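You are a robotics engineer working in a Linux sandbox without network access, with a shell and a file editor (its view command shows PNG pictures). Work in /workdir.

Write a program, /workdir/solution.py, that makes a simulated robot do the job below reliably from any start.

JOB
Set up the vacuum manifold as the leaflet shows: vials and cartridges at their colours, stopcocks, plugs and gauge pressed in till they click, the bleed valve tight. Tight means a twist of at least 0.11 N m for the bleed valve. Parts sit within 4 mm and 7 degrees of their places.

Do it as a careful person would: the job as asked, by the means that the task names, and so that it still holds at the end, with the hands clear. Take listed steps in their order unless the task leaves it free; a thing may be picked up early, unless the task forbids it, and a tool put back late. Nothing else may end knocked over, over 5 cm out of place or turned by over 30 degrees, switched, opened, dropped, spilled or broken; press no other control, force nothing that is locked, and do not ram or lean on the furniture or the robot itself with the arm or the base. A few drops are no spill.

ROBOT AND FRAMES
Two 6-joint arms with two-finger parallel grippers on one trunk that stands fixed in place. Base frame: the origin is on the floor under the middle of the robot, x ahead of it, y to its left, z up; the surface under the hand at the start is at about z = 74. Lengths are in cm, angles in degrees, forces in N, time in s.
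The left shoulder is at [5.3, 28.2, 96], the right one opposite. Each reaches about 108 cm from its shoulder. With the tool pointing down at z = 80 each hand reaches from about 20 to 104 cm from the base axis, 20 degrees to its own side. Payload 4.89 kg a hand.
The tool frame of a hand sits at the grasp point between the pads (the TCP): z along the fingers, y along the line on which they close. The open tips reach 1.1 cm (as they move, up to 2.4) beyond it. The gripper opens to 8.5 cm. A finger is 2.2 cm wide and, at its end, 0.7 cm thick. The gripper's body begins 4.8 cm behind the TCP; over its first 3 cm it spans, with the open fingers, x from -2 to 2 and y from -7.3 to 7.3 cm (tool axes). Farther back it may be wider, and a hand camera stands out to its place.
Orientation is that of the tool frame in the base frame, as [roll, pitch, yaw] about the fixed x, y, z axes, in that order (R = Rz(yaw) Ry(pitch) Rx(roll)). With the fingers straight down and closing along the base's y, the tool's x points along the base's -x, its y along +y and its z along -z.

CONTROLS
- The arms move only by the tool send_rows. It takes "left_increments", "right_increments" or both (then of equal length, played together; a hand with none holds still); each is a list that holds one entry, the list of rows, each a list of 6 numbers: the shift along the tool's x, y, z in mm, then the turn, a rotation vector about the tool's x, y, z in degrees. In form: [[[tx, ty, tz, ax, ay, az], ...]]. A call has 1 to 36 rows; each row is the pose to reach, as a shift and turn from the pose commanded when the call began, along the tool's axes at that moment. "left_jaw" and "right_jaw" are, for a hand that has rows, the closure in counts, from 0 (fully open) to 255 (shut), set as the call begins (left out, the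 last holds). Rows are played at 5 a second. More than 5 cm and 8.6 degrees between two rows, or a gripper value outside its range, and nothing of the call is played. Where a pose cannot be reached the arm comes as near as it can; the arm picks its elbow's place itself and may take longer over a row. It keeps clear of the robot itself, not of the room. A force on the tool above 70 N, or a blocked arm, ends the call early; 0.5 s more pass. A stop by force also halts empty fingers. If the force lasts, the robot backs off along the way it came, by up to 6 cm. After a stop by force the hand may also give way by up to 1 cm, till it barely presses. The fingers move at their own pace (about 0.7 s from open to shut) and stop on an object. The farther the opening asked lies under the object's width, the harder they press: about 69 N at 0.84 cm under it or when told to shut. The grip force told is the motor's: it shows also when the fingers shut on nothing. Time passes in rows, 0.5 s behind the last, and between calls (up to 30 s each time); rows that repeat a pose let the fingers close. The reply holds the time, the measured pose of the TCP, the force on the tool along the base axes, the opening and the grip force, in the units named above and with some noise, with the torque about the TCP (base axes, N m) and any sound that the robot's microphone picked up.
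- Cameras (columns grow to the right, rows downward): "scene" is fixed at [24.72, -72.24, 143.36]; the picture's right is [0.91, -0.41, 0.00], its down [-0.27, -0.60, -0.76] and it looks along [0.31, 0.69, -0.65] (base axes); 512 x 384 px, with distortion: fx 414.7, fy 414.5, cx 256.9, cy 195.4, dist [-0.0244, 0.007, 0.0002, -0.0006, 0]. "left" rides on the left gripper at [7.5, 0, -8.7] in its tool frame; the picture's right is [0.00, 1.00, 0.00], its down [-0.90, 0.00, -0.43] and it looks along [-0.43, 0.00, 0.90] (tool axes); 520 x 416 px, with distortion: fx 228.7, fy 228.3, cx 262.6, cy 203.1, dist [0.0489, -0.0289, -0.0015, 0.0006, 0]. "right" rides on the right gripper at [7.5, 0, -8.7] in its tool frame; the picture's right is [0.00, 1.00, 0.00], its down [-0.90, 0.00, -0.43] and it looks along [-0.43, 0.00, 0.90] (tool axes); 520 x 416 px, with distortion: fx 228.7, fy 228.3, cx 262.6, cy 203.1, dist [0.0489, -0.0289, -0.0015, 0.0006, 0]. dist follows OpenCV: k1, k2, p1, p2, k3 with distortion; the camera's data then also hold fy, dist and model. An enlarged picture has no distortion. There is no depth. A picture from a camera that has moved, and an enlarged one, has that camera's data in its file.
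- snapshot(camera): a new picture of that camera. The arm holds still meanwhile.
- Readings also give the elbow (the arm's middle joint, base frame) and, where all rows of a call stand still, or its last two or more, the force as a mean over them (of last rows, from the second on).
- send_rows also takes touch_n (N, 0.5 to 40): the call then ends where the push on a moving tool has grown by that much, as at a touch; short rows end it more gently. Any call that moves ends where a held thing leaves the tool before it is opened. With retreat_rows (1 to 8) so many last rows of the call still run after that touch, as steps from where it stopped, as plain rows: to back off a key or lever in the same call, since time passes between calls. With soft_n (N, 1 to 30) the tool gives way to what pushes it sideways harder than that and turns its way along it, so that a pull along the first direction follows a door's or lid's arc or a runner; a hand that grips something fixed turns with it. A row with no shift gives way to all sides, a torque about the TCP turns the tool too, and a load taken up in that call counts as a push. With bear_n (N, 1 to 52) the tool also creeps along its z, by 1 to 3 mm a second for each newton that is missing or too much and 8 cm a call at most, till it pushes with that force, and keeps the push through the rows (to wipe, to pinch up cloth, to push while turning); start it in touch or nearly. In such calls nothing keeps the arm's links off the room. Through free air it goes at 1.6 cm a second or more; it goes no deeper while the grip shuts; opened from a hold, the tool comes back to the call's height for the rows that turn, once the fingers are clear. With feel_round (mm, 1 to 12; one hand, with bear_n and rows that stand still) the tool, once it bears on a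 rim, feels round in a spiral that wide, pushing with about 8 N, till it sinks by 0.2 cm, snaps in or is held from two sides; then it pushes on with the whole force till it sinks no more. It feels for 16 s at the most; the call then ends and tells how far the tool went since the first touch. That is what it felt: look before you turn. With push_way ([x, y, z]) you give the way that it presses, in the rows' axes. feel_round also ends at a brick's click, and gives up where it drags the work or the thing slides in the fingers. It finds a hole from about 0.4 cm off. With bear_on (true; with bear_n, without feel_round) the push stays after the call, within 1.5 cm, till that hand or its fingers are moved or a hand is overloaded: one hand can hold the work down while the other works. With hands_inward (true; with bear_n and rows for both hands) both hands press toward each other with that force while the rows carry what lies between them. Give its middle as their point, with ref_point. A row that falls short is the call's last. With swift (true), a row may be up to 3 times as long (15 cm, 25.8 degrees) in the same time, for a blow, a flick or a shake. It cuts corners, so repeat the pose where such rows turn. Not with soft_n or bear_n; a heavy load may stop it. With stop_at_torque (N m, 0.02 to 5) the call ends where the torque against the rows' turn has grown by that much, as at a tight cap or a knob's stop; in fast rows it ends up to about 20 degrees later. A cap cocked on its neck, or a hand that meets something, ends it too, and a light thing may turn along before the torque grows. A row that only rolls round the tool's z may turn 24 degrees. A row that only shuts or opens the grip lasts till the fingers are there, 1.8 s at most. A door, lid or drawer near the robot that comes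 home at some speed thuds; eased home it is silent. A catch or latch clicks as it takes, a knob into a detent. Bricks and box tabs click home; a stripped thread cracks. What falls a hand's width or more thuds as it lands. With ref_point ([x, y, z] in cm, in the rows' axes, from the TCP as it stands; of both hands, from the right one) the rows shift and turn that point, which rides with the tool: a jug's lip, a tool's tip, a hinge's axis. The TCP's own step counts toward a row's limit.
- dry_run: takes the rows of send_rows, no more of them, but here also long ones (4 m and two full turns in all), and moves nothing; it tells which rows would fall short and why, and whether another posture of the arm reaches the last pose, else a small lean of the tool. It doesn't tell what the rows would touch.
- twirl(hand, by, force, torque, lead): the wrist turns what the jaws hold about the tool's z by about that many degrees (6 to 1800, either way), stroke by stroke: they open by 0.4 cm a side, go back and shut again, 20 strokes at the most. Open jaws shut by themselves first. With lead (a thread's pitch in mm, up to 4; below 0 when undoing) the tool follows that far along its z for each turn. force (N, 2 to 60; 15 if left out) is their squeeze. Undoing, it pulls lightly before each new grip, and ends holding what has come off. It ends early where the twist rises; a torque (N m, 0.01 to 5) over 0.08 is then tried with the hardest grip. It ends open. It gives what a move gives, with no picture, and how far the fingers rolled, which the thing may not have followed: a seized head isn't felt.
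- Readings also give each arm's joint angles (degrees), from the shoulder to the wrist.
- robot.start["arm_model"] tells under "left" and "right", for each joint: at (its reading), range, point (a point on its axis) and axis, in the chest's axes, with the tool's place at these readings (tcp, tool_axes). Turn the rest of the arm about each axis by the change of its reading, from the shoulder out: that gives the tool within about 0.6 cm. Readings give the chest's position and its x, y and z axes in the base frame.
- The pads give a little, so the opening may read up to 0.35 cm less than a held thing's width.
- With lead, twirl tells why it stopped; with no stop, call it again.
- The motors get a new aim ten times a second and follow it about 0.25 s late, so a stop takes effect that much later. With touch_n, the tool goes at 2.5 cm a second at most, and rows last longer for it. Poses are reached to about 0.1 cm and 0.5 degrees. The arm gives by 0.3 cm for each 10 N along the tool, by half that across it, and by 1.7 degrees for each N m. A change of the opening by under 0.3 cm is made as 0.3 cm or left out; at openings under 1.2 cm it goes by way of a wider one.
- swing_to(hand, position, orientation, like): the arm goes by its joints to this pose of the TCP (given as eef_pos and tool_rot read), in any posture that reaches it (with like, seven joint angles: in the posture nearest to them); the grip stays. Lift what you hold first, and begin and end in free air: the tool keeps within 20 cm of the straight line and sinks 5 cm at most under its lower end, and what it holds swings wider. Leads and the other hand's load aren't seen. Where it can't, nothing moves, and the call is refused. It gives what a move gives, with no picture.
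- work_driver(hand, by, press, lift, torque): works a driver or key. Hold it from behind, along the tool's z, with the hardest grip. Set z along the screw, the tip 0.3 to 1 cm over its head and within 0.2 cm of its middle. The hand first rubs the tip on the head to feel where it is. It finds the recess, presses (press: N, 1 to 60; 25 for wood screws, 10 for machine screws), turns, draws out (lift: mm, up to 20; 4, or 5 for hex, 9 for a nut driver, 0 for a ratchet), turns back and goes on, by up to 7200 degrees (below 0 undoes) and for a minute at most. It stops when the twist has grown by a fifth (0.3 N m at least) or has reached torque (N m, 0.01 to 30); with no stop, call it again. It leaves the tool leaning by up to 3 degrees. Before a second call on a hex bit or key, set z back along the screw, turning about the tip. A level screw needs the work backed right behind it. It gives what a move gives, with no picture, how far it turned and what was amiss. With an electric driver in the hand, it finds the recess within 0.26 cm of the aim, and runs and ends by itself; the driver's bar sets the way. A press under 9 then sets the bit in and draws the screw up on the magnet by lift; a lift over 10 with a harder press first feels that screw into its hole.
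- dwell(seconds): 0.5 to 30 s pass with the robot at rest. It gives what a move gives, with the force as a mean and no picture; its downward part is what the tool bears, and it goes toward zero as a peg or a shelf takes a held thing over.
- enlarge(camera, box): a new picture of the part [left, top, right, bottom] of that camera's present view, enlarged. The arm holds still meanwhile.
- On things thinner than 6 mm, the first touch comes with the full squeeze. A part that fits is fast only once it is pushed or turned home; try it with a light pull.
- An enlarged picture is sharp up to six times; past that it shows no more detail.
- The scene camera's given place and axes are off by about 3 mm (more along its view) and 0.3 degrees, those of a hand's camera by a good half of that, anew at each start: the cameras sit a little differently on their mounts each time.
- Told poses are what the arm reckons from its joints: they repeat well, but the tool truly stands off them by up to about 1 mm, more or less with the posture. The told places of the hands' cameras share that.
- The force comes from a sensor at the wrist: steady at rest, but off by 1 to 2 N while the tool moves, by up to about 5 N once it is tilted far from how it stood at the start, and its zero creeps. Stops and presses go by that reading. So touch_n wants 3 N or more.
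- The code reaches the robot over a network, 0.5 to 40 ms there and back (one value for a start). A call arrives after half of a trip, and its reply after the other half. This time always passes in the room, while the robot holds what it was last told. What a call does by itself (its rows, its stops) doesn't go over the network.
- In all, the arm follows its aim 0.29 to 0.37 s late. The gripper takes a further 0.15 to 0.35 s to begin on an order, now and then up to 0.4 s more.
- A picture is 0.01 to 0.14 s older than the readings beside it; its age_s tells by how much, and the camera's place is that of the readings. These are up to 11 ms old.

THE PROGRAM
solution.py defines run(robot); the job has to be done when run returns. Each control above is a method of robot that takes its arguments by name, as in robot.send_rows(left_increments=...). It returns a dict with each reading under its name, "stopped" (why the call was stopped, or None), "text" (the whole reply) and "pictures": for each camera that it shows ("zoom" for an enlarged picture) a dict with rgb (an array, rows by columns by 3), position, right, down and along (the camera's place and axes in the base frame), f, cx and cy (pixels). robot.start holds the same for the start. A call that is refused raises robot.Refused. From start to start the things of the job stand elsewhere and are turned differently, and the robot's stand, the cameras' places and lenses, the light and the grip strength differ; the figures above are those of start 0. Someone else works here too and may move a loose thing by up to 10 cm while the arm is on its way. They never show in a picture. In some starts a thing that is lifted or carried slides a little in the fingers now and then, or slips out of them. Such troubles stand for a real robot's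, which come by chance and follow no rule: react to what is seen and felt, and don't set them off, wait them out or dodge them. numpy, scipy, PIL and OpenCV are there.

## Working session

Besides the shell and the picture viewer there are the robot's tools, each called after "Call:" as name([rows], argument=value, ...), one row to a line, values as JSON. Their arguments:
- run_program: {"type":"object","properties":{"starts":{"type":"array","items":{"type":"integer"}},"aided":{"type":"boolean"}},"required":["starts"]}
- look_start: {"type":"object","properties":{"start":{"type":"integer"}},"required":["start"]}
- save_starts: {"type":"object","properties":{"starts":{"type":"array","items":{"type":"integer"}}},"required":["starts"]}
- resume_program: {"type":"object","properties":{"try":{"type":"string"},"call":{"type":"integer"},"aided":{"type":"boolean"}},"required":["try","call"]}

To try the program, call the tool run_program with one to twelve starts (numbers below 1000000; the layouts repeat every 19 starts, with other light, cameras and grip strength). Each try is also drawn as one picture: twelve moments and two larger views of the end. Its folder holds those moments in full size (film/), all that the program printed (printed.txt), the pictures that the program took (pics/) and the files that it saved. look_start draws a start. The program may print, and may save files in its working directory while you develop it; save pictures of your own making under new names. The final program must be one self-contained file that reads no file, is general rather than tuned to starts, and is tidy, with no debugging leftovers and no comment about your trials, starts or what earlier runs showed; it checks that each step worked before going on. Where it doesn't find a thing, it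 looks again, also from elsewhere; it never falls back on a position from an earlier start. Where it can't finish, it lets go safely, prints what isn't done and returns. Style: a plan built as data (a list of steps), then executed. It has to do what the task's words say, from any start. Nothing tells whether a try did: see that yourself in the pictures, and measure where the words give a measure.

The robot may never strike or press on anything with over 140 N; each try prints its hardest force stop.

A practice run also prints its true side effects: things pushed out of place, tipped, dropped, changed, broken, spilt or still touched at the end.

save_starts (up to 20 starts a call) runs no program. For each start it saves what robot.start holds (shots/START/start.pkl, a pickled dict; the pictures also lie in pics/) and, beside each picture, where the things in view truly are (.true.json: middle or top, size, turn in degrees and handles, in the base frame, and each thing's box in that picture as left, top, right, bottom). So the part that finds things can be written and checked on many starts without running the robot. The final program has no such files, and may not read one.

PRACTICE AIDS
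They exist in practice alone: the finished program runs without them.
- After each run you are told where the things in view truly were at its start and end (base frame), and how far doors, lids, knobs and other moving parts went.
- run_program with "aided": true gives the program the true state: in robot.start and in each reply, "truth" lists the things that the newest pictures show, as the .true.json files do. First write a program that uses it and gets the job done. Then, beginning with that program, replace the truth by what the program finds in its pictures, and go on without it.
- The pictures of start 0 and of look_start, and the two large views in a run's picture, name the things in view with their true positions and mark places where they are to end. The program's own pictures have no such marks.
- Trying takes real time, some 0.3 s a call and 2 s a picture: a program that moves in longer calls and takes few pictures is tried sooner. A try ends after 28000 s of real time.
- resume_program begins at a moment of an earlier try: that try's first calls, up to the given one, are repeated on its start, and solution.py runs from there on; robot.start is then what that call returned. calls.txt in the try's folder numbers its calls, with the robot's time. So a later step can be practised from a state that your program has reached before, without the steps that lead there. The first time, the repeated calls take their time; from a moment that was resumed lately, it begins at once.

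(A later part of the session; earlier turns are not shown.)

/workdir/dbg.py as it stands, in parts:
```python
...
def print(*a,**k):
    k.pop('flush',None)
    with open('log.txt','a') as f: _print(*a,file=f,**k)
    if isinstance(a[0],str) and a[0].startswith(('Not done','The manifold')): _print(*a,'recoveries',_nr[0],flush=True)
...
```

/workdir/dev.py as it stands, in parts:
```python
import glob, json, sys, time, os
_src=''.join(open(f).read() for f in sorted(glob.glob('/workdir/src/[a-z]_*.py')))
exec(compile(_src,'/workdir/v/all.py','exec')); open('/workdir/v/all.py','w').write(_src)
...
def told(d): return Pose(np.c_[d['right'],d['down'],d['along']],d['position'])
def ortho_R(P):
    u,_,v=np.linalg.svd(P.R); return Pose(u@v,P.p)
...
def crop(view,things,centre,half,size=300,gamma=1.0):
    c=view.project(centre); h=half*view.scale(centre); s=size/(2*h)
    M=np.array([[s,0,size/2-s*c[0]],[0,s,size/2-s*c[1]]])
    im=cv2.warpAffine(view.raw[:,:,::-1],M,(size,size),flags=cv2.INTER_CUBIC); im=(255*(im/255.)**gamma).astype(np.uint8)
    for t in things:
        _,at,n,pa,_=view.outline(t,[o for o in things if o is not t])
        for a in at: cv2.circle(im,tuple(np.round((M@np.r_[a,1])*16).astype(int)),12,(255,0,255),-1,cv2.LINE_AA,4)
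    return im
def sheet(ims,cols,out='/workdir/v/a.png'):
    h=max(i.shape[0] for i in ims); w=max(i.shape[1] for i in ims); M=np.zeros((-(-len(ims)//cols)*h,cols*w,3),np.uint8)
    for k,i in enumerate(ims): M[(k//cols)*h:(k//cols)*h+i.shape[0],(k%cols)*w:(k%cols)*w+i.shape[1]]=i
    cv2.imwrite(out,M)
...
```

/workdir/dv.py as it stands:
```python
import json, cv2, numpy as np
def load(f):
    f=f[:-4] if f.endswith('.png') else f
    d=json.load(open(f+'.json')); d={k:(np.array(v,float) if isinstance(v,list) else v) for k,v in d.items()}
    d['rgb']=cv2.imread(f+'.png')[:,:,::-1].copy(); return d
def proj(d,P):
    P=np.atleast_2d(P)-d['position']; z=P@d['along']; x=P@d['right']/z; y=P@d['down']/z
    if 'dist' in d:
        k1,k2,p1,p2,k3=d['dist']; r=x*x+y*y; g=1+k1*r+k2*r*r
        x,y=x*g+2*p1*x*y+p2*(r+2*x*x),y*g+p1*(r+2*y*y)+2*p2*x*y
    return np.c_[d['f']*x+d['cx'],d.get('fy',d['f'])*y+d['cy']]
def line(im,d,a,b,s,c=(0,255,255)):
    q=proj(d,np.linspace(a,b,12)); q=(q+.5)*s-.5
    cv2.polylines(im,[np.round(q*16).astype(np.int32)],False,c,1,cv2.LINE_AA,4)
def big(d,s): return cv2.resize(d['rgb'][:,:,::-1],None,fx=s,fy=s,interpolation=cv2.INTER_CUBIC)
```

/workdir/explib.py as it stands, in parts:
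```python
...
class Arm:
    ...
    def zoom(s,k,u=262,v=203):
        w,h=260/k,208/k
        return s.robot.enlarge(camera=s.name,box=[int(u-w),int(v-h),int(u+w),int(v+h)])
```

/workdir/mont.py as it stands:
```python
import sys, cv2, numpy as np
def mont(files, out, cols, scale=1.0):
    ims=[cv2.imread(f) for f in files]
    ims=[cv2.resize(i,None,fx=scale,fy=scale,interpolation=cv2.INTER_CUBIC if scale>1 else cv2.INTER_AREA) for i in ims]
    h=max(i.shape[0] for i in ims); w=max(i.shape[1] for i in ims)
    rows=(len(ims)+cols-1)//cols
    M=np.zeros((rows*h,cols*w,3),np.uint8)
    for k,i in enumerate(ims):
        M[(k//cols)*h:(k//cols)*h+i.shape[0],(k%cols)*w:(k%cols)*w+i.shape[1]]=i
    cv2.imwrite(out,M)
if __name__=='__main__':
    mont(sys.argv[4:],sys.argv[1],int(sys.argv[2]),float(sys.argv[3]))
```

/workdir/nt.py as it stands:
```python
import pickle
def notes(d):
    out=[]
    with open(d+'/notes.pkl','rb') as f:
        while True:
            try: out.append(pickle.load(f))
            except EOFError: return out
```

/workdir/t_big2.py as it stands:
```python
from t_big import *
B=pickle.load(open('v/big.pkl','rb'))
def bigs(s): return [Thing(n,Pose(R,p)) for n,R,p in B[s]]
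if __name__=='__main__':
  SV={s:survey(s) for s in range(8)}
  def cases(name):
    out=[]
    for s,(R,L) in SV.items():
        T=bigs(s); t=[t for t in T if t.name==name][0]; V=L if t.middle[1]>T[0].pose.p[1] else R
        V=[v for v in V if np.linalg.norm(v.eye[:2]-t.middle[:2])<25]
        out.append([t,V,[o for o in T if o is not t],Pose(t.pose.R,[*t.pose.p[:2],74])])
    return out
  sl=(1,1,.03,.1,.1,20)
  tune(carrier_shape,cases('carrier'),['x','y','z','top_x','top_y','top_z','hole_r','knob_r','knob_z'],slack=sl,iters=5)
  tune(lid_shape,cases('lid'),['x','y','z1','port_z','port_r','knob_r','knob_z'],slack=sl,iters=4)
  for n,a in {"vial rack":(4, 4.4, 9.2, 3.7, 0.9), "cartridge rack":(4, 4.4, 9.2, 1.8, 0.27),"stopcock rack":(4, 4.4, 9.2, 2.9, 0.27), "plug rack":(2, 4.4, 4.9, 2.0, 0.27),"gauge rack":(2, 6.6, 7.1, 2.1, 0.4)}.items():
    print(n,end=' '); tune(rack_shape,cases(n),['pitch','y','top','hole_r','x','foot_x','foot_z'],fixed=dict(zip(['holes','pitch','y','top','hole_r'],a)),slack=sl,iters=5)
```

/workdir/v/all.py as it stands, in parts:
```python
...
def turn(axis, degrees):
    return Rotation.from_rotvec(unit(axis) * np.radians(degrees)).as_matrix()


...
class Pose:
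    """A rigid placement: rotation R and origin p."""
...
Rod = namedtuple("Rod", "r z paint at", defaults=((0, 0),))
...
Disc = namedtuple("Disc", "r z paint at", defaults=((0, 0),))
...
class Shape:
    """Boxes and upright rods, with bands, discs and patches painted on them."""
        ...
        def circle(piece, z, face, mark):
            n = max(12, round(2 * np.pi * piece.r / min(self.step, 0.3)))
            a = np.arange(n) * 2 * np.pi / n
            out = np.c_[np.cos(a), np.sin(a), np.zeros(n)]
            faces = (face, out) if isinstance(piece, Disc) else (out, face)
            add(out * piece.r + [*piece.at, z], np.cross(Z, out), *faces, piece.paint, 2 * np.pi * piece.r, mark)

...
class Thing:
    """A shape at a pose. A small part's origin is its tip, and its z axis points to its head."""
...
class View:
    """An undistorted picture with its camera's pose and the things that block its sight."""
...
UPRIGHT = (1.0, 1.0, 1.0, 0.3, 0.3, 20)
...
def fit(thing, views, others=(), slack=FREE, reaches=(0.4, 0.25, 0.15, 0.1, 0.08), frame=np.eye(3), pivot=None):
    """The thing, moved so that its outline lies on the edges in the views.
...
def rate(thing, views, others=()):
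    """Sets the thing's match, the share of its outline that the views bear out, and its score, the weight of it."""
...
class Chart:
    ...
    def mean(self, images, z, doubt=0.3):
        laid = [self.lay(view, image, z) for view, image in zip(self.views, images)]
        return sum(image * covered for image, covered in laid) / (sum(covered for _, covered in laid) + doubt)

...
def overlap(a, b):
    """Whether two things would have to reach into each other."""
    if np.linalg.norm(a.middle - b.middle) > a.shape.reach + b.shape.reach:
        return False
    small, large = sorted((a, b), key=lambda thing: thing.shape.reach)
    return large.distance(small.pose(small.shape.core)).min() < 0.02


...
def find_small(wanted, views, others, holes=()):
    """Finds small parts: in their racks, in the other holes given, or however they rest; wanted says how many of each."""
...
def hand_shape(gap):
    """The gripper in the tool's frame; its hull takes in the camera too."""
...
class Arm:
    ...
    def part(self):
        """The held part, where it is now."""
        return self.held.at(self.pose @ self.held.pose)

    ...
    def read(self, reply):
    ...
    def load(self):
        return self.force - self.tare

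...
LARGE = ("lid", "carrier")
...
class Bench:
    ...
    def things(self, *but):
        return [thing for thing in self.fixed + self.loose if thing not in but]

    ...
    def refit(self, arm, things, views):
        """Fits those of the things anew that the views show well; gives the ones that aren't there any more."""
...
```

```bash
cd /workdir && awk '/Step: right plug/{p=1} p' runs/016_start2/log.txt | cut -c1-220 | head -120
```

```text
Step: right plug
   plan 11s
  > right plug [53.59 -9.89 74.77] tilt 90 -> SEAT c1.2 slant 54 handtilt 36>54 ex1
 [34] last plug m0.82 tip shift [-0.05  0.08 -0.02] turn [ 0.3 -0.  -0.6] err [0.04 0.   0.06] tilt 90/90
    grip tcp [54.3  -8.29 76.81] L [ 0.9 -4.1  1.4] gap 1.40/55
 [35] hold plug m0.96 tip shift [-0.   -0.02  0.  ] turn [ 0.  0. -0.] err [ 0.07 -0.09  0.14] tilt 0/1
 [36] aim lid m0.66 tip shift [ 0.    0.01 -0.09] turn [ 0.1 -0.   0.1] err [ 0.1  -0.11  0.21] tilt 0/0
   t805 r [68.3  -2.7  88.79] F [0.8 3.6 2. ] gap 1.40/55N | stopped in row 18 (right hand): TOUCH
    touch 0.86 tip [70.29 -2.19 85.5 ] L [ 0.5  0.6 -0.4] gap 1.40/55
    press 10 tip [70.44 -2.16 85.09] L [-1.1 -1.  20. ] gap 1.40/55
   t825 r [68.37 -2.69 87.79] F [-0.6  3.  29. ] gap 1.40/54N | heard: snap
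    press 6 tip [70.48 -2.15 84.57] L [-0.9  0.  26.6] gap 1.40/54
    relax tip [70.32 -2.21 84.55] L [0.4 0.7 4.7] gap 1.40/55
 [37] confirm plug m0.88 tip shift [ 0.   -0.03  0.1 ] turn [0.3 0.6 0.1] err [ 0.18 -0.11  0.09] tilt 1/0
     off [-0.   -0.03 -0.1 ] tilt 0.8 yaw 0.1
Step: left plug
   plan 5s
  > right plug [ 64.01 -15.58  74.86] tilt 90 -> REST [58.13  1.13 74.69] c1.4 slant 90 handtilt 0>0 ex1
 [38] last plug m0.80 tip shift [-0.01  0.07 -0.01] turn [ 0.3  0.  -0.5] err [ 0.04 -0.05  0.17] tilt 90/90
    grip tcp [ 63.89 -15.06  76.49] L [ 0.  -3.1 -2.2] gap 3.20/54
 [39] hold plug m0.88 tip shift [-0.03  0.    0.  ] turn [0.5 0.  1.2] err [ 0.07 -0.01  0.19] tilt 90/90
   t876 r [57.35 -0.34 76.51] F [ 0.2 -0.5  0.5] gap 3.20/55N | stopped in row 14 (right hand): TOUCH
    touch 0.21 tip [58.13  1.15 74.9 ] L [ 0.1 -0.2  0.3] gap 3.20/55
    press 1 tip [58.13  1.16 74.9 ] L [-1.3 -0.9  7. ] gap 3.20/55
    relax tip [58.14  1.16 74.9 ] L [-0.6  0.3  2.8] gap 3.20/54
   plan 7s
  > right plug [57.28 -0.23 74.69] tilt 92 -> SEAT c0.9 slant 42 handtilt 50>42 ex1
 [40] last plug m0.68 tip shift [-0.02 -0.04 -0.01] turn [-0. -0.  0.] err [ 0.04 -0.02 -0.02] tilt 92/90
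    grip tcp [55.67 -1.86 76.54] L [-0.5  3.5  0.6] gap 1.40/55
 [41] hold plug m0.90 tip shift [-0.03  0.01  0.01] turn [-0.  -0.6 -0. ] err [ 0.11 -0.04  0.13] tilt 1/2
 [42] aim lid m0.84 tip shift [ 0.09 -0.01 -0.17] turn [ 0.1 -0.   0.2] err [ 0.05 -0.09  0.15] tilt 0/0
   t926 r [68.4  17.05 89.26] F [0.6 2.1 1.6] gap 1.40/54N | stopped in row 17 (right hand): TOUCH
    touch 0.83 tip [70.32 17.06 85.43] L [-0.1 -0.5  0.2] gap 1.40/54
    press 9 tip [70.47 17.1  85.03] L [-2.1 -0.9 19.4] gap 1.40/55
   t942 r [68.5  17.03 88.37] F [-2.9  2.6 23.9] gap 1.40/54N | heard: snap
    press 4 tip [70.5  17.08 84.58] L [-3.6  0.  22.5] gap 1.40/54
    relax tip [70.34 17.03 84.54] L [2.4 1.1 4.6] gap 1.40/55
 [43] confirm plug m0.85 tip shift [ 0.11 -0.04 -0.01] turn [ 0.4 -0.7 -0.2] err [ 0.13 -0.11  0.13] tilt 1/1
     off [-0.11 -0.04  0.01] tilt 0.9 yaw 0.2
Step: stopcock at blue
  > right stopcock [ 64.41 -34.7   77.31] tilt 0 -> SEAT c0.2 slant 0 handtilt 0>0 ex1
 [44] last stopcock m0.80 tip shift [-0.06 -0.01 -0.02] turn [ 0.  -0.1 -0.1] err [ 0.06 -0.11  0.13] tilt 0/0 yaw -180/-179
    grip tcp [ 64.71 -34.71  81.64] L [-0.6 -2.6 -0.2] gap 1.27/55
 [45] hold stopcock m0.75 tip shift [-0.05  0.02  0.01] turn [-0.  -0.5  0. ] err [ 0.16 -0.05  0.07] tilt 1/1 yaw 180/-180
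 [46] aim lid m0.80 tip shift [-0.03 -0.01 -0.02] turn [ 0.  0. -0.] err [ 0.14 -0.1   0.12] tilt 0/0
   t999 r [70.26  1.01 91.62] F [ 0.4 -0.1  0.6] gap 1.27/55N | stopped in row 20 (right hand): TOUCH
    touch 1.33 tip [70.33  1.03 84.95] L [ 0.   0.5 -0.2] gap 1.27/55
   t1008 r [70.29  1.02 90.34] F [ 1.   0.4 10.9] gap 1.27/55N | heard: snap
    press 7 tip [70.35  1.03 83.67] L [ 0.6  1.  10.1] gap 1.27/55
    press 0 tip [70.35  1.03 83.67] L [ 0.6  1.  10.1] gap 1.27/55
    relax tip [70.33  1.03 83.66] L [ 1.  -0.2  1.7] gap 1.27/54
 [47] confirm stopcock m0.66 tip shift [-0.05  0.01 -0.09] turn [ 0.2  0.2 -0.4] err [ 0.16 -0.08  0.14] tilt 0/0 yaw -180/-180
     off [0.05 0.01 0.09] tilt 0.0 yaw 0.4
Step: stopcock at green
  > right stopcock [ 64.36 -25.89  77.28] tilt 0 -> SEAT c0.3 slant 0 handtilt 0>0 ex1
 [48] last stopcock m0.77 tip shift [ 0.   -0.01 -0.  ] turn [ 0.  -0.1  0. ] err [ 0.16 -0.1   0.08] tilt 0/0 yaw -179/-179
    grip tcp [ 64.67 -25.95  80.67] L [-0.5  0.8  0.3] gap 1.27/55
 [49] hold stopcock m0.74 tip shift [-0.02  0.01 -0.01] turn [-0.  -0.4  0. ] err [ 0.14 -0.01  0.08] tilt 0/1 yaw -121/-121
 [50] aim lid m0.83 tip shift [-0.    0.07 -0.01] turn [-0. -0. -0.] err [ 0.14 -0.02  0.1 ] tilt 0/0
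   t1049 r [70.3   4.34 90.76] F [ 0.1 -0.1  1.1] gap 1.27/55N | stopped in row 20 (right hand): TOUCH
    touch 1.40 tip [70.33  4.25 85.03] L [0.  0.1 0.7] gap 1.27/55
    press 8 tip [70.35  4.26 84.11] L [-1.3  0.2 20.1] gap 1.27/54
   t1061 r [70.3   4.32 89.24] F [-1.1 -1.3 21.5] gap 1.27/55N | heard: snap
    press 2 tip [70.36  4.25 83.51] L [-1.2 -1.1 21.1] gap 1.27/55
    relax tip [70.35  4.27 83.51] L [0.3 0.4 0.9] gap 1.27/55
 [51] confirm stopcock m0.68 tip shift [ 0.03 -0.06  0.03] turn [ 0.4 -0.2  0.6] err [ 0.19 -0.06  0.04] tilt 1/1 yaw -121/-121
     off [-0.03 -0.06 -0.03] tilt 0.8 yaw 0.6
 [52] last stopcock m0.79 tip shift [-0.08  0.06 -0.03] turn [-0.1 -0.1  0.2] err [ 0.1  -0.01  0.07] tilt 1/1 yaw -121/-121
    grip tcp [70.21  4.28 90.22] L [-0.4 -0.2  0.6] gap 1.27/55
    turn -59.1 [0.   0.06 0.02] tcp [70.36  4.33 90.24] L [0.6 0.1 0. ] gap 1.27/55
 [53] confirm stopcock m0.68 tip shift [-0.06  0.03  0.05] turn [ 0.5 -0.  -0.1] err [ 0.11 -0.07  0.03] tilt 1/1 yaw 180/-180
     off [ 0.06  0.03 -0.05] tilt 0.6 yaw 0.1
Step: stopcock at yellow
  > right stopcock [ 60.94 -10.37  74.8 ] tilt 91 -> SEAT c1.2 slant 42 handtilt 49>42 ex1
 [54] last stopcock m0.89 tip shift [-0.09 -0.   -0.02] turn [-0.1 -0.1  0.2] err [ 0.04 -0.14  0.15] tilt 91/90 yaw 11/-79
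    grip tcp [ 61.49 -13.14  76.85] L [-1.7  1.6  3.1] gap 1.33/54
  the fingers missed the stopcock
!! RECOVER 1
  > right stopcock [ 61.01 -10.16  74.7 ] tilt 91 -> SEAT c1.3 slant 42 handtilt 49>42 ex1
 [55] last stopcock m0.89 tip shift [-0.05 -0.04 -0.01] turn [-0.1 -0.1  0.2] err [ 0.08 -0.11  0.08] tilt 91/90 yaw 18/-72
    grip tcp [ 61.83 -12.81  76.62] L [-0.9  3.1 -0.8] gap 1.92/55
 [56] hold stopcock m0.63 tip shift [0.   0.02 0.09] turn [-0.  -0.8  0.1] err [-0.03 -0.05  0.14] tilt 1/1 yaw 14/16
 [57] aim lid m0.82 tip shift [-0.03 -0.07 -0.07] turn [ 0. -0.  0.] err [ 0.06 -0.11  0.17] tilt 0/0
   t1183 r [69.6  12.39 90.52] F [0.2 0.2 3.5] gap 1.27/55N | stopped in row 17 (right hand): TOUCH
    touch 1.68 tip [70.42 10.67 85.37] L [0.1 0.5 1.5] gap 1.27/55
    press 7 tip [70.46 10.56 85.23] L [-3.1 -0.1 20.5] gap 1.27/55
   t1206 r [69.29 12.59 89.35] F [-0.6 -0.3  1.7] gap 0.00/44N | heard: thud / stopped in row 3 (right hand): the force on the tool passed its limit at 70 N (the readings are from after the stop); the commanded pose is n
  the stopcock slipped out of the fingers
!! RECOVER 2
   plan 214s
  > right stopcock [ 67.42 -28.89  75.3 ] tilt 105 -> REST [58.66 -7.34 74.65] c2.4 slant 91 handtilt 25>9 ex2
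 [58] last stopcock m0.85 tip shift [-0.03  0.03 -0.01] turn [-0.   0.   0.2] err [ 0.15 -0.06  0.2 ] tilt 105/104 yaw 46/-75
    grip tcp [ 69.36 -29.64  76.72] L [-0.4 -0.9 -0.9] gap 2.96/54
 [59] hold stopcock m0.89 tip shift [ 0.06 -0.   -0.06] turn [-0.8  0.9  0.1] err [ 0.03 -0.01  0.17] tilt 91/89 yaw -45/-61
   t1341 r [ 56.23 -10.22  76.98] F [0.1 0.5 1.5] gap 2.96/54N | stopped in row 13 (right hand): TOUCH
    touch 0.20 tip [58.59 -7.37 74.85] L [0.7 1.5 0.7] gap 2.96/54
    press 1 tip [58.69 -7.31 74.84] L [-0.8 -0.1  5.3] gap 2.96/55
    relax tip [58.7  -7.3  74.83] L [0.9 0.6 2.6] gap 2.96/55
  > right stopcock [57.38 -9.36 74.83] tilt 97 -> SEAT c1.3 slant 54 handtilt 43>54 ex1
 [60] last stopcock m0.56 tip shift [-0.03  0.04 -0.02] turn [-0.1  0.   0.2] err [0.06 0.08 0.27] tilt 97/90 yaw -41/-137
    grip tcp [ 55.81 -11.01  76.77] L [ 0.3  3.7 -0.3] gap 1.96/54
 [61] slid? stopcock m0.37 tip shift [ 0.9  -0.04 -0.84] turn [ 3.3  3.9 -2.4] err [ 0.25 -0.68  1.2 ] tilt 5/7 yaw 167/167
 [62] hold stopcock m0.52 tip shift [0.06 0.05 0.02] turn [-1.   1.1  0.8] err [ 0.27 -0.34 -0.02] tilt 1/7 yaw 163/167
 [63] aim lid m0.16 tip shift [-0.02 -0.09 -0.02] turn [ 0.1 -0.  -0.1] 
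   t1396 r [70.28  8.59 89.94] F [-1.3  3.4  1.3] gap 1.96/55N | stopped in row 17 (right hand): TOUCH
    touch 1.92 tip [70.47 10.64 85.54] L [-0.1  0.6  1. ] gap 1.96/55
    press 7 tip [70.55 10.71 85.53] L [-0.9 -2.6 20.2] gap 1.96/54
    relax tip [70.48 10.52 85.53] L [ 0.1 -0.1  3.7] gap 1.96/55
   t1418 r [70.5   8.55 89.9 ] F [-1.3  3.1  1.2] gap 1.92/55N | stopped in row 8 (right hand): TOUCH
    touch 1.90 tip [70.69 10.63 85.51] L [-0.1  0.3  0.9] gap 1.92/55
    press 7 tip [70.74 10.73 85.5 ] L [-1.1 -1.6 20.4] gap 1.92/55
    relax tip [70.72 10.61 85.49] L [0.2 1.  2.5] gap 1.92/55
   t1440 r [70.44  8.81 89.89] F [-1.3  2.9  1.8] gap 1.92/55N | stopped in row 7 (right hand): TOUCH
    touch 1.87 tip [70.63 10.87 85.49] L [-0.1  0.1  1.5] gap 1.92/55
    press 7 tip [70.64 10.95 85.49] L [-0.5 -1.9 20.6] gap 1.92/54
    relax tip [70.6  10.76 85.49] L [-0.2 -0.5  3.4] gap 1.92/55
   t1460 r [70.14  8.78 89.9 ] F [-0.9  3.2  1.7] gap 1.92/55N | stopped in row 7 (right hand): TOUCH
    touch 1.89 tip [70.33 10.85 85.5 ] L [0.3 0.4 1.4] gap 1.92/55
    press 7 tip [70.36 10.96 85.49] L [-1.2 -2.5 20.9] gap 1.92/55
    relax tip [70.34 10.77 85.5 ] L [ 0.1 -0.2  3.4] gap 1.92/55
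```

```bash
cd /workdir && ls runs/016_start6/pics | wc -l; ls runs/016_start6/pics/*zoom.png | sed -n '25,50p' | tr '\n' ' '; python3 - <<'E'
from dev import *
import pickle
for n,r,p in pickle.load(open('v/all6.pkl','rb')):
    t=Thing(n,Pose(r,p))
    if t.kind in('gauge',): print(n,t.middle,t.axis)
E
python3 mont.py v/a.png 3 0.8 $(ls runs/016_start6/pics/*zoom.png | tail -3)
```

```text
126
runs/016_start6/pics/059_zoom.png runs/016_start6/pics/062_zoom.png runs/016_start6/pics/064_zoom.png runs/016_start6/pics/066_zoom.png runs/016_start6/pics/070_zoom.png runs/016_start6/pics/073_zoom.png runs/016_start6/pics/075_zoom.png runs/016_start6/pics/078_zoom.png runs/016_start6/pics/080_zoom.png runs/016_start6/pics/082_zoom.png runs/016_start6/pics/085_zoom.png runs/016_start6/pics/092_zoom.png runs/016_start6/pics/093_zoom.png runs/016_start6/pics/113_zoom.png runs/016_start6/pics/116_zoom.png runs/016_start6/pics/119_zoom.png runs/016_start6/pics/121_zoom.png runs/016_start6/pics/123_zoom.png runs/016_start6/pics/126_zoom.png runs/016_start6/pics/129_zoom.png runs/016_start6/pics/131_zoom.png runs/016_start6/pics/136_zoom.png runs/016_start6/pics/138_zoom.png runs/016_start6/pics/140_zoom.png runs/016_start6/pics/144_zoom.png runs/016_start6/pics/146_zoom.png gauge [ 79.48 -40.67  76.22] [ 0.  0. -1.]
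```

View /workdir/v/a.png

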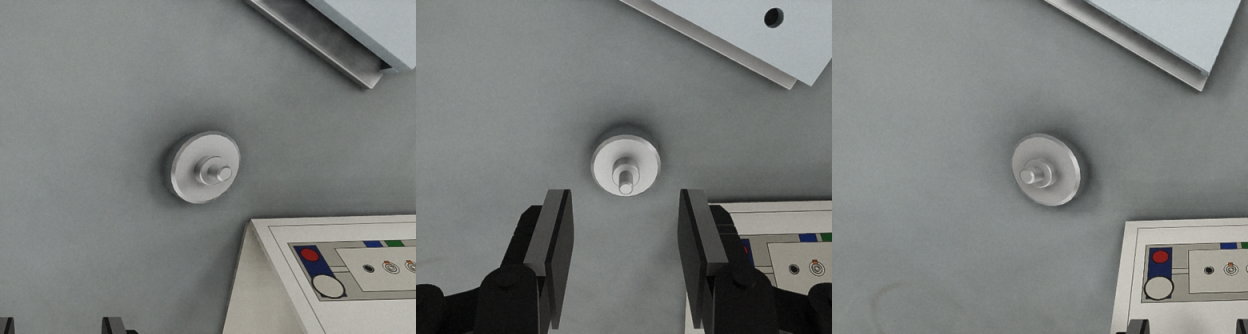

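```bash
cd /workdir && cat dv.py; cat t_small.py; cat runs/016_start6/pics/146_zoom.json | head -c 600
```

```text
import json, cv2, numpy as np
def load(f):
    f=f[:-4] if f.endswith('.png') else f
    d=json.load(open(f+'.json')); d={k:(np.array(v,float) if isinstance(v,list) else v) for k,v in d.items()}
    d['rgb']=cv2.imread(f+'.png')[:,:,::-1].copy(); return d
def proj(d,P):
    P=np.atleast_2d(P)-d['position']; z=P@d['along']; x=P@d['right']/z; y=P@d['down']/z
    if 'dist' in d:
        k1,k2,p1,p2,k3=d['dist']; r=x*x+y*y; g=1+k1*r+k2*r*r
        x,y=x*g+2*p1*x*y+p2*(r+2*x*x),y*g+p1*(r+2*y*y)+2*p2*x*y
    return np.c_[d['f']*x+d['cx'],d.get('fy',d['f'])*y+d['cy']]
def line(im,d,a,b,s,c=(0,255,255)):
    q=proj(d,np.linspace(a,b,12)); q=(q+.5)*s-.5
    cv2.polylines(im,[np.round(q*16).astype(np.int32)],False,c,1,cv2.LINE_AA,4)
def big(d,s): return cv2.resize(d['rgb'][:,:,::-1],None,fx=s,fy=s,interpolation=cv2.INTER_CUBIC)
from t_big2 import *
def allbig(s):
    R,L=survey(s); T=bigs(s); tank=[t for t in T if t.name=='tank'][0]
    return R,L,T+find_leaflet(tank,R+L)
NAME=lambda n:{'luer stopcock':'stopcock','blanking plug':'plug'}.get(n,n.replace('-banded',''))
RIGHT={'stopcock':4,'plug':2,'valve':1}; LEFT={f'{c} {k}':1 for c in COLOURS for k in('vial','cartridge')}
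def compare(s,F):
    TT=[t for t in truth(s) if 'lid' not in t['name'] and 'carrier' not in t['name']]; out=[]
    for f in F:
        c=[t for t in TT if NAME(t['name'])==f.name]
        d=min([np.linalg.norm(f.middle-t['centre']) for t in c],default=-1)
        if d>0.35 or f.match<0.55 or (d<0 and (f.match<.7 or angle(f.axis,Z)>5)): out.append('%s d%.1f m%.2f tilt%.0f z%.1f s%.0f'%(f.name,d,f.match,angle(f.axis,Z),f.middle[2]-74,f.score))
    for t in TT:
        if not any(f.name==NAME(t['name']) and np.linalg.norm(f.middle-t['centre'])<1 for f in F): out.append('MISS %s %s tilt %s'%(NAME(t['name']),t['centre'],t.get('tilt')))
    return out
if __name__=='__main__':
  res={}
  for s in map(int,sys.argv[2:]):
    R,L,T=allbig(s); t0=time.time()
    F=find_small({**RIGHT,'gauge':1},R,T); t1=time.time(); F+=find_small(LEFT,L,T)
    print(s,'%.0f+%.0fs'%(t1-t0,time.time()-t1),len(F),' | '.join(compare(s,F)),flush=True)
    pickle.dump([(t.name,t.pose.R,t.pose.p) for t in T+F],open(f'v/all{s}.pkl','wb'))
{"position": [68.59, -40.97, 96.72], "right": [-0.0001, 1.0, 0.0051], "down": [0.9003, -0.0021, 0.4352], "along": [0.4352, 0.0046, -0.9003], "f": 494.8, "cx": 262.5, "cy": 193.5, "age_s": 0.05}
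```

```bash
cd /workdir && cat runs/014_start*/printed.txt runs/016_start{4,13}/log.txt | grep -oE "(aim|hold|confirm|last) ([a-z]+ )?[a-z]+ m[0-9.]+" | sed -E 's/ (red|green|blue|yellow)//' | python3 -c "
import sys,collections
d=collections.defaultdict(list)
for l in sys.stdin:
    k,m=l.rsplit(' m',1); d[k].append(float(m))
for k in sorted(d): print(k,len(d[k]),sorted(d[k])[:7])
"; awk '/Step: stopcock at yellow/{p=1} p' runs/016_start2/log.txt | grep -vE "press|relax|touch|TOUCH" | cut -c1-200 | sed -n '18,60p'; grep -B3 -A6 RECOVER runs/016_start13/log.txt | cut -c1-200
```

```text
aim carrier 24 [0.46, 0.5, 0.51, 0.53, 0.54, 0.54, 0.55]
aim lid 61 [0.53, 0.59, 0.59, 0.64, 0.64, 0.67, 0.68]
aim tank 12 [0.45, 0.47, 0.56, 0.64, 0.64, 0.65, 0.66]
aim vial rack 1 [0.62]
confirm carrier 6 [0.7, 0.72, 0.75, 0.76, 0.77, 0.78]
confirm cartridge 24 [0.55, 0.57, 0.58, 0.58, 0.59, 0.59, 0.6]
confirm gauge 6 [0.53, 0.56, 0.56, 0.59, 0.6, 0.62]
confirm lid 6 [0.79, 0.82, 0.82, 0.84, 0.85, 0.85]
confirm plug 13 [0.81, 0.83, 0.83, 0.86, 0.87, 0.87, 0.87]
confirm stopcock 45 [0.61, 0.62, 0.62, 0.63, 0.63, 0.64, 0.65]
confirm valve 7 [0.87, 0.9, 0.91, 0.92, 0.92, 0.93, 0.94]
confirm vial 24 [0.52, 0.55, 0.58, 0.62, 0.63, 0.64, 0.64]
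hold carrier 6 [0.67, 0.72, 0.72, 0.75, 0.75, 0.78]
hold cartridge 26 [0.49, 0.5, 0.53, 0.56, 0.56, 0.56, 0.58]
hold gauge 7 [0.61, 0.61, 0.64, 0.64, 0.69, 0.69, 0.71]
hold lid 6 [0.42, 0.55, 0.6, 0.61, 0.79, 0.79]
hold plug 16 [0.68, 0.7, 0.76, 0.84, 0.86, 0.88, 0.9]
hold stopcock 43 [0.36, 0.47, 0.57, 0.61, 0.63, 0.64, 0.67]
hold valve 6 [0.66, 0.9, 0.92, 0.93, 0.95, 0.96]
hold vial 26 [0.57, 0.68, 0.7, 0.71, 0.71, 0.73, 0.74]
last carrier 6 [0.76, 0.8, 0.81, 0.81, 0.85, 0.85]
last cartridge 26 [0.67, 0.73, 0.8, 0.81, 0.82, 0.82, 0.83]
last gauge 7 [0.48, 0.52, 0.53, 0.59, 0.62, 0.62, 0.67]
last lid 7 [0.82, 0.83, 0.83, 0.85, 0.86, 0.87, 0.87]
last plug 16 [0.56, 0.58, 0.76, 0.77, 0.78, 0.78, 0.79]
last stopcock 68 [0.07, 0.62, 0.68, 0.69, 0.74, 0.76, 0.76]
last valve 7 [0.75, 0.92, 0.94, 0.94, 0.96, 0.97, 0.97]
last vial 27 [0.57, 0.57, 0.6, 0.63, 0.65, 0.65, 0.68]
    grip tcp [ 69.36 -29.64  76.72] L [-0.4 -0.9 -0.9] gap 2.96/54
 [59] hold stopcock m0.89 tip shift [ 0.06 -0.   -0.06] turn [-0.8  0.9  0.1] err [ 0.03 -0.01  0.17] tilt 91/89 yaw -45/-61
  > right stopcock [57.38 -9.36 74.83] tilt 97 -> SEAT c1.3 slant 54 handtilt 43>54 ex1
 [60] last stopcock m0.56 tip shift [-0.03  0.04 -0.02] turn [-0.1  0.   0.2] err [0.06 0.08 0.27] tilt 97/90 yaw -41/-137
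    grip tcp [ 55.81 -11.01  76.77] L [ 0.3  3.7 -0.3] gap 1.96/54
 [61] slid? stopcock m0.37 tip shift [ 0.9  -0.04 -0.84] turn [ 3.3  3.9 -2.4] err [ 0.25 -0.68  1.2 ] tilt 5/7 yaw 167/167
 [62] hold stopcock m0.52 tip shift [0.06 0.05 0.02] turn [-1.   1.1  0.8] err [ 0.27 -0.34 -0.02] tilt 1/7 yaw 163/167
 [63] aim lid m0.16 tip shift [-0.02 -0.09 -0.02] turn [ 0.1 -0.  -0.1] 
  the stopcock doesn't find its place
!! RECOVER 3
 [64] slid? stopcock m0.57 tip shift [ 1.07 -0.01  1.69] turn [-0.8 26.3  0.3] err [0.65 0.59 0.01] tilt 70/66 yaw -51/-83
 [65] hold stopcock m0.40 tip shift [-0.15 -0.01  0.1 ] turn [0.  0.4 0. ] err [0.29 0.27 0.91] tilt 96/66 yaw -41/-83
  > right stopcock [57.06 -9.49 75.53] tilt 83 -> SEAT c0.8 slant 30 handtilt 53>30 ex1
 [66] last stopcock m0.08 tip shift [-0.16  0.02 -0.07] turn [-0.  0.  0.] err [0.07 0.55 1.1 ] tilt 83/90 yaw -46/-130
  the stopcock is no longer where it was
!! RECOVER 4
  > right stopcock [57.08 -9.53 75.5 ] tilt 85 -> SEAT c0.9 slant 42 handtilt 43>42 ex1
 [67] last stopcock m0.14 tip shift [ 0.05 -0.06  0.02] turn [-0. -0. -0.] err [0.11 0.41 0.85] tilt 85/90 yaw -44/-130
  the stopcock is no longer where it was
!! RECOVER 5
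  > right stopcock [57.06 -9.8  75.1 ] tilt 88 -> SEAT c0.9 slant 42 handtilt 46>42 ex1
 [68] last stopcock m0.23 tip shift [-0.06 -0.12 -0.03] turn [ 0.  0. -0.] err [0.17 0.14 0.56] tilt 88/90 yaw -41/-130
  the stopcock is no longer where it was
!! RECOVER 6
Not done: stopcock at yellow, stopcock at red, blue cartridge, green cartridge, yellow cartridge, red cartridge
    grip tcp [57.45 33.38 82.89] L [ 0.2 -0.2 -0.3] gap 1.75/32
   t528 l [61.07 18.35 98.81] F [-0.4  0.4  0.2] gap 1.39/0N | heard: thud / stopped in row 11 (left hand): the held thing left the tool; the commanded pose is now the measured one
  the green vial slipped out of the fingers
!! RECOVER 1
  > left green vial [74.66 13.08 75.06] tilt 92 -> REST [77.62 18.38 74.87] c1.4 slant 92 handtilt 0>2 ex1
 [19] last green vial m0.92 tip shift [0.07 0.03 0.04] turn [-0.2 -0.   0.1] err [-0.04  0.14  0.14] tilt 92/90
    grip tcp [74.   14.43 76.01] L [0.1 0.2 0.1] gap 7.39/23
 [20] hold green vial m0.75 tip shift [ 0.01 -0.01 -0.05] turn [-0.   0.  -0.1] err [-0.13 -0.05  0.21] tilt 90/88
   t580 l [73.97 19.99 76.11] F [-0.2  0.3  0.7] gap 7.39/23N | stopped in row 13 (left hand): TOUCH
    touch 0.30 tip [77.57 18.39 75.17] L [-0.7  0.3  0.6] gap 7.39/23
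```

```bash
cd /workdir && cat > ed.py <<'E'
def sub(f,a,b):
    f='/workdir/'+(f if '.' in f else __import__('glob').glob('/workdir/src/'+f+'_*.py')[0][9:])
    s=open(f).read(); assert s.count(a)==1,(f,a,s.count(a)); open(f,'w').write(s.replace(a,b))
E
python3 - <<'E'
from ed import sub
sub('a','Disc = namedtuple("Disc", "r z paint at", defaults=((0, 0),))','Disc = namedtuple("Disc", "r z paint at facing", defaults=((0, 0), Z))')
sub('a','circle(piece, piece.z, Z, 1)','circle(piece, piece.z, piece.facing, 1)')
sub('a','''                  Disc(dial_r, top, "light"), Disc(0.15, top, "any")], 0.3)''','''                  Disc(dial_r, top, "light"), Disc(0.15, top, "any"), Disc(dial_r, neck, "light", facing=-Z),
                  Disc(neck_r, stem, "any", facing=-Z), Disc(stem_r, 0, "any", facing=-Z)], 0.3)''')
sub('e','''        gone = self.refit(arm, near, views)
        for thing in gone:
''','''        gone = self.refit(arm, near, views)
        if part not in gone and part.match < 0.75 and part.name not in LARGE:
            for rival in find_small({part.name: 1}, views, self.things(part), self.holes):
                if overlap(rival, part) and rival.match > part.match + 0.03:
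                    part.pose, part.match = rival.pose, rival.match
        for thing in gone:
''')
E
cat > t_run.py <<'E'
from dev import *
def views(d,sl,side=None):
    V=[]
    for f in sorted(glob.glob(d+'/pics/*zoom.png'))[sl]:
        p=load(f); V.append(View(p,ortho_R(told(p))))
    return V
E
cat > t_g6.py <<'E'
from t_run import *
V=views('runs/016_start6',slice(-3,None))
t0=time.time()
F=find_small({'gauge':1},V,[]); print([(f.middle,f.axis,f.match,f.score) for f in F],time.time()-t0)
g=fit(Thing('gauge',Pose(turn(Y,180),(79.5,-40.7,78.4))),V,(),UPRIGHT); print(g.middle,g.match,g.score)
sheet([crop(v,[g],g.middle,4) for v in V],3)
E
python3 t_g6.py
```

```text
[(array([ 79.54, -40.9 ,  76.04]), array([-0.,  0., -1.]), np.float64(0.48133091680566603), np.float64(22.606612263762514))] 12.997165203094482
[ 79.54 -40.87  75.99] 0.45968477679717235 19.9006736006665
```

View /workdir/v/a.png

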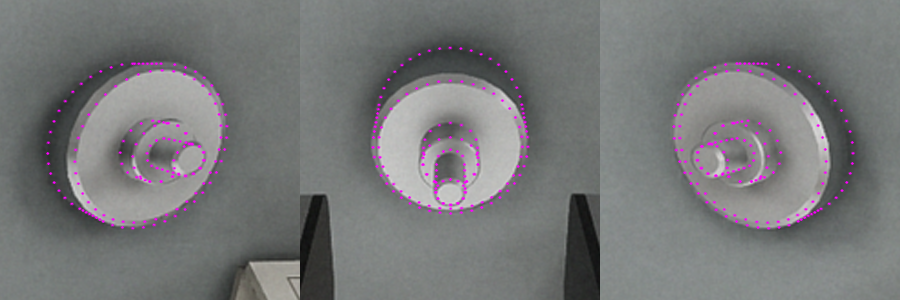

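```bash
cd /workdir && cat > t_g6.py <<'E'
from t_run import *
V=views('runs/016_start6',slice(-3,None))
def gs(rb,zb,zn,rn,z0=2.4):
    return Shape([Rod(.36, (0, zn), "any"), Rod(rn, (zn, z0), "any"), Rod(2.08, (z0, 4.4), "any"),
                  Disc(1.93, 4.4, "light"), Disc(0.15, 4.4, "any"), Disc(rb, zb, "light", facing=-Z),
                  Disc(rn, zn, "any", facing=-Z), Disc(.33, 0, "any", facing=-Z)], 0.3)
R=[]
for rb,zb,zn,rn in itertools.product((1.93,2.0,2.08),(2.4,2.55),(1.55,1.7),(.65,.72)):
    g=fit(Thing('gauge',Pose(turn(Y,180),(79.5,-40.8,78.3)),gs(rb,zb,zn,rn)),V,(),UPRIGHT); R.append((round(g.match,3),rb,zb,zn,rn,g.pose.p))
for r in sorted(R,key=lambda r:-r[0])[:6]: print(r)
E
python3 t_g6.py
```

```text
(np.float64(0.605), 2.08, 2.4, 1.55, 0.65, array([ 79.52, -40.93,  78.06]))
(np.float64(0.6), 2.08, 2.4, 1.7, 0.72, array([ 79.52, -40.92,  78.06]))
(np.float64(0.594), 2.08, 2.4, 1.55, 0.72, array([ 79.52, -40.93,  78.06]))
(np.float64(0.594), 2.08, 2.4, 1.7, 0.65, array([ 79.52, -40.93,  78.05]))
(np.float64(0.562), 2.08, 2.55, 1.55, 0.72, array([ 79.52, -40.92,  78.18]))
(np.float64(0.552), 2.08, 2.55, 1.7, 0.72, array([ 79.53, -40.91,  78.16]))
```

```bash
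cd /workdir && python3 - <<'E'
from ed import sub
sub('a','Disc(dial_r, neck, "light", facing=-Z)','Disc(r, neck, "light", facing=-Z)')
E
for s in 2 4; do awk '/Step: gauge/{p=1} /Step: carrier/{p=0} p' runs/016_start$s/log.txt | grep -v TOUCH | cut -c1-150; done; cat >> t_run.py <<'E'
from nt import notes
def calibrated(d):
    """views of a run with the program's own camera poses, by the constant told error"""
    N=notes(d); P=[load(f) for f in sorted(glob.glob(d+'/pics/*zoom.png'))]; out={}
    for n in N:
        for k,p in enumerate(P):
            if np.allclose(p['position'],n['pic']['position'],atol=.006) and abs(p['f']-n['pic']['f'])<.1 and abs(p['cx']-n['pic']['cx'])<.1: out[n['n']]=(n,View(p,Pose(*n['cam']),n['bal']),k)
    return out
E
cat > t_g6.py <<'E'
from t_run import *
ims=[]
for s in (2,4):
  C=calibrated('runs/016_start%d'%s)
  for k,(n,v,_) in C.items():
    if n['b'][0]=='gauge':
        g=Thing('gauge',Pose(*n['b'][1:])); rate(g,[v]); ims.append(crop(v,[g],g.middle,3.5,240)); print(s,k,n['tag'],'%.2f'%g.match,g.pose(g.shape.hull)[:,2].min())
sheet(ims,6)
E
python3 t_g6.py
```

```text
Step: gauge
  > right gauge [ 70.58 -30.71  76.8 ] tilt 154 -> REST [ 81.   -14.2   76.08] c1.4 slant 130 handtilt 24>40 ex1
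 [5] last gauge m0.51 tip shift [ 0.03 -0.06  0.02] turn [-0.6  0.   0.9] 
    grip tcp [ 69.21 -30.72  76.8 ] L [0.  0.5 0.6] gap 4.20/54
 [6] hold gauge m0.62 tip shift [-0.1   0.06 -0.14] turn [ 0.3 -0.8  0. ] 
    touch 0.00 tip [ 81.02 -14.19  76.08] L [0.6 0.4 0.9] gap 4.20/54
    press 2 tip [ 81.05 -14.17  76.08] L [-0.3 -1.1  7.3] gap 4.20/54
    relax tip [ 81.06 -14.17  76.08] L [-0.1  0.3  1.1] gap 4.20/55
  > right gauge [ 80.91 -12.    76.05] tilt 92 -> SEAT c0.8 slant 78 handtilt 14>78 ex1
 [7] last gauge m0.59 tip shift [-0.08 -0.12 -0.04] turn [-0.4  0.4  1. ] 
    grip tcp [ 80.83 -11.03  77.26] L [ 0.6 -2.5  2.7] gap 4.16/55
 [8] hold gauge m0.65 tip shift [0.12 0.01 0.16] turn [ 0.1  4.  -0. ] 
 [9] aim tank m0.71 tip shift [ 0.02 -0.19  0.08] turn [ 0.4 -0.  -0.1] 
    touch 1.21 tip [73.12 -9.18 78.79] L [-1.5  1.9  1.1] gap 4.16/55
    press 11 tip [73.05 -9.1  77.98] L [ 0.8 -0.3 20.2] gap 4.16/55
   t444 r [ 73.59 -10.1   80.81] F [ 1.2  0.8 15.6] gap 4.16/55N | heard: snap
    press 2 tip [73.05 -9.09 77.6 ] L [ 2.4 -1.4 15.7] gap 4.16/55
    relax tip [73.04 -9.1  77.6 ] L [0.4 0.  0.9] gap 4.16/55
 [10] confirm gauge m0.59 tip shift [-0.13  0.2  -0.15] turn [-0.8 -2.8 -0.9] 
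     off [0.13 0.2  0.15] tilt 3.0 yaw 0.8
Step: gauge
  > right gauge [ 66.78 -45.08  76.71] tilt 154 -> REST [ 78.   -26.2   76.08] c1.0 slant 150 handtilt 14>61 ex1
 [5] last gauge m0.48 tip shift [-0.04 -0.09 -0.02] turn [-0.7 -0.   1. ] 
    grip tcp [ 66.26 -44.63  77.26] L [-0.7 -0.8 -0.8] gap 4.20/62
 [6] hold gauge m0.64 tip shift [-0.17  0.01 -0.06] turn [-0.   1.8 -0.1] 
    touch 0.04 tip [ 78.02 -26.17  76.12] L [0.  0.2 1.2] gap 4.20/62
    press 2 tip [ 78.01 -26.16  76.11] L [ 0.3 -1.3  5.6] gap 4.20/62
    relax tip [ 78.   -26.18  76.12] L [0.  0.1 0.9] gap 4.20/62
  > right gauge [ 78.28 -24.05  75.86] tilt 90 -> SEAT c0.5 slant 42 handtilt 48>42 ex1
 [7] last gauge m0.52 tip shift [-0.15  0.15 -0.08] turn [-0.   0.1  0. ] 
    grip tcp [ 78.58 -22.    77.1 ] L [-2.8  1.3 -0.5] gap 4.16/63
 [8] hold gauge m0.61 tip shift [ 0.14 -0.04 -0.13] turn [-0.1  0.5  0. ] 
 [9] aim tank m0.70 tip shift [ 0.01 -0.01  0.02] turn [ 0.1  0.  -0.1] 
    touch 1.45 tip [ 68.09 -24.26  78.98] L [-1.  -0.1  0.6] gap 4.16/63
    press 8 tip [ 67.98 -24.28  78.18] L [ 0.7 -2.2 19.3] gap 4.16/63
   t412 r [ 68.91 -24.73  81.89] F [ 3.7 -4.2 21. ] gap 4.12/63N | heard: snap
    press 3 tip [ 68.   -24.27  77.76] L [ 3.2 -2.1 22.6] gap 4.12/63
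    relax tip [ 68.   -24.27  77.75] L [-0.4  0.8  0.9] gap 4.12/62
 [10] confirm gauge m0.53 tip shift [-0.03  0.16  0.03] turn [-2.5 -1.6 -1. ] 
     off [ 0.03  0.16 -0.03] tilt 3.1 yaw 1.0
2 5 last 0.40 73.87522355676357
2 6 hold 0.67 76.18188826832495
2 7 last 0.59 73.97830261913354
2 8 hold 0.65 81.20769853102682
2 10 confirm 0.69 77.70115791805385
4 5 last 0.47 73.8692344948069
4 6 hold 0.58 76.09837487776642
4 7 last 0.52 73.9502256588101
4 8 hold 0.62 81.34628579848177
4 10 confirm 0.59 77.4877686098574
```

View /workdir/v/a.png

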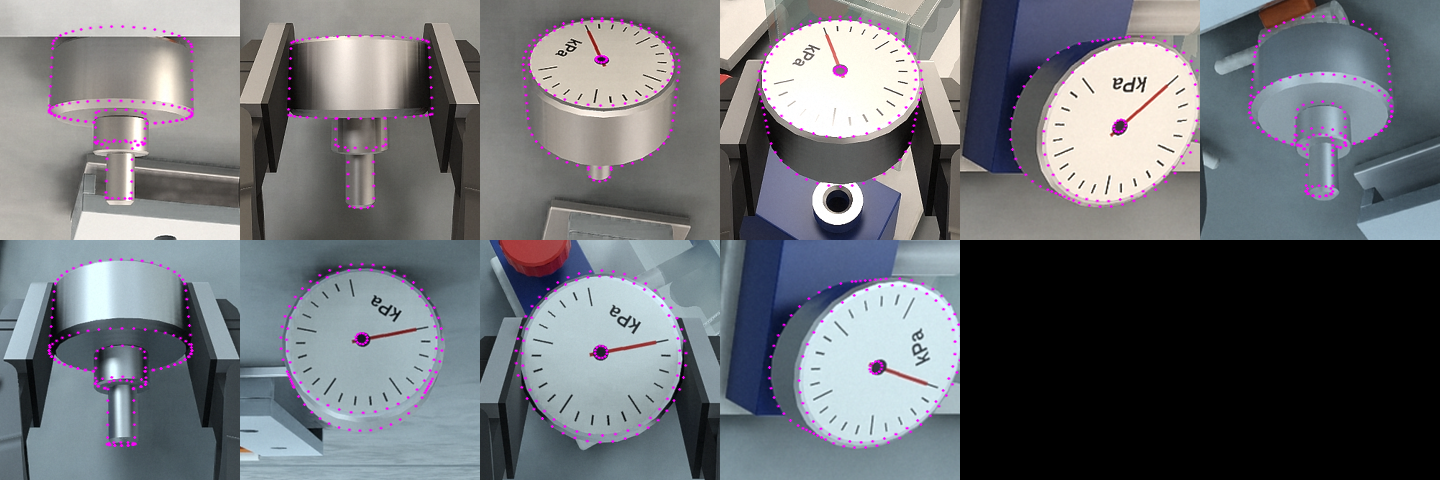

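```bash
cd /workdir && cat > t_g7.py <<'E'
from t_run import *
D=[]
for d in ('runs/016_start2','runs/016_start4','runs/016_start13','runs/014_start14','runs/014_start3'):
  for k,(n,v,_) in calibrated(d).items():
    if n['b'][0]=='gauge' and (n['tag']!='confirm'):
        if n['tag']=='hold': v.blocks=[Thing('hand',Pose(*n['tool']),hand_shape(round(n['gap'],1)))]
        D.append(([v],Pose(*n['b'][1:]),(.3,.3,.3,4,4,4)))
V=views('runs/016_start6',slice(-3,None)); D.append((V,Pose(turn(Y,180),(79.52,-40.93,78.06)),UPRIGHT))
def gs(stem=1.55, stem_r=0.36, neck=2.4, neck_r=0.72, r=2.08, rim=4.2,top=4.4, dial_r=1.93,hub=4.45):
    return Shape([Rod(stem_r, (0, stem), "any"), Rod(neck_r, (stem, neck), "any"), Rod(r, (neck, rim), "any"),
                  Disc(dial_r, top, "light"), Disc(0.15, hub, "any"), Disc(r, neck, "light", facing=-Z),
                  Disc(neck_r, stem, "any", facing=-Z), Disc(stem_r, 0, "any", facing=-Z)], 0.3)
def ev(p):
    S=gs(**p); F=[fit(Thing('gauge',P,S),V,(),sl,(.25,.15,.08)) for V,P,sl in D]; return np.mean([f.match for f in F]),F
p=dict(stem=1.55, stem_r=0.31, neck=2.45, neck_r=0.65, r=2.08, rim=4.1,top=4.25, dial_r=1.93,hub=4.3)
best,F=ev(p); print(len(D),best)
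for st in (.1,.06,.03):
  for k in p:
    for sg in (1,-1):
      while True:
        q=dict(p); q[k]+=sg*st*(.5 if k.endswith('r') else 1); m,G=ev(q)
        if m>best+.001: p,best,F=q,m,G
        else: break
  D=[(V,f.pose,sl) for (V,P,sl),f in zip(D,F)]; best,F=ev(p)
  print({k:round(v,2) for k,v in p.items()},best,flush=True)
print([round(f.match,2) for f in F],F[-1].pose.p)
sheet([crop(V[0],[f],f.middle,3.2,220) for (V,_,_),f in zip(D,F)][:12],6)
E
OMP_NUM_THREADS=1 timeout 560 python3 t_g7.py
```

```text
15 0.6966721386265621
{'stem': 1.35, 'stem_r': 0.26, 'neck': 2.45, 'neck_r': 0.7, 'r': 2.03, 'rim': 4.1, 'top': 4.25, 'dial_r': 1.93, 'hub': 4.3} 0.7321520695527602
{'stem': 1.35, 'stem_r': 0.26, 'neck': 2.45, 'neck_r': 0.7, 'r': 2.03, 'rim': 4.1, 'top': 4.25, 'dial_r': 1.9, 'hub': 4.3} 0.7367160763376963
{'stem': 1.35, 'stem_r': 0.26, 'neck': 2.48, 'neck_r': 0.7, 'r': 2.03, 'rim': 4.1, 'top': 4.28, 'dial_r': 1.9, 'hub': 4.3} 0.7422717492153488
[np.float64(0.66), np.float64(0.78), np.float64(0.74), np.float64(0.93), np.float64(0.67), np.float64(0.65), np.float64(0.69), np.float64(0.79), np.float64(0.78), np.float64(0.81), np.float64(0.66), np.float64(0.89), np.float64(0.69), np.float64(0.85), np.float64(0.54)] [ 79.53 -40.93  78.13]
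```

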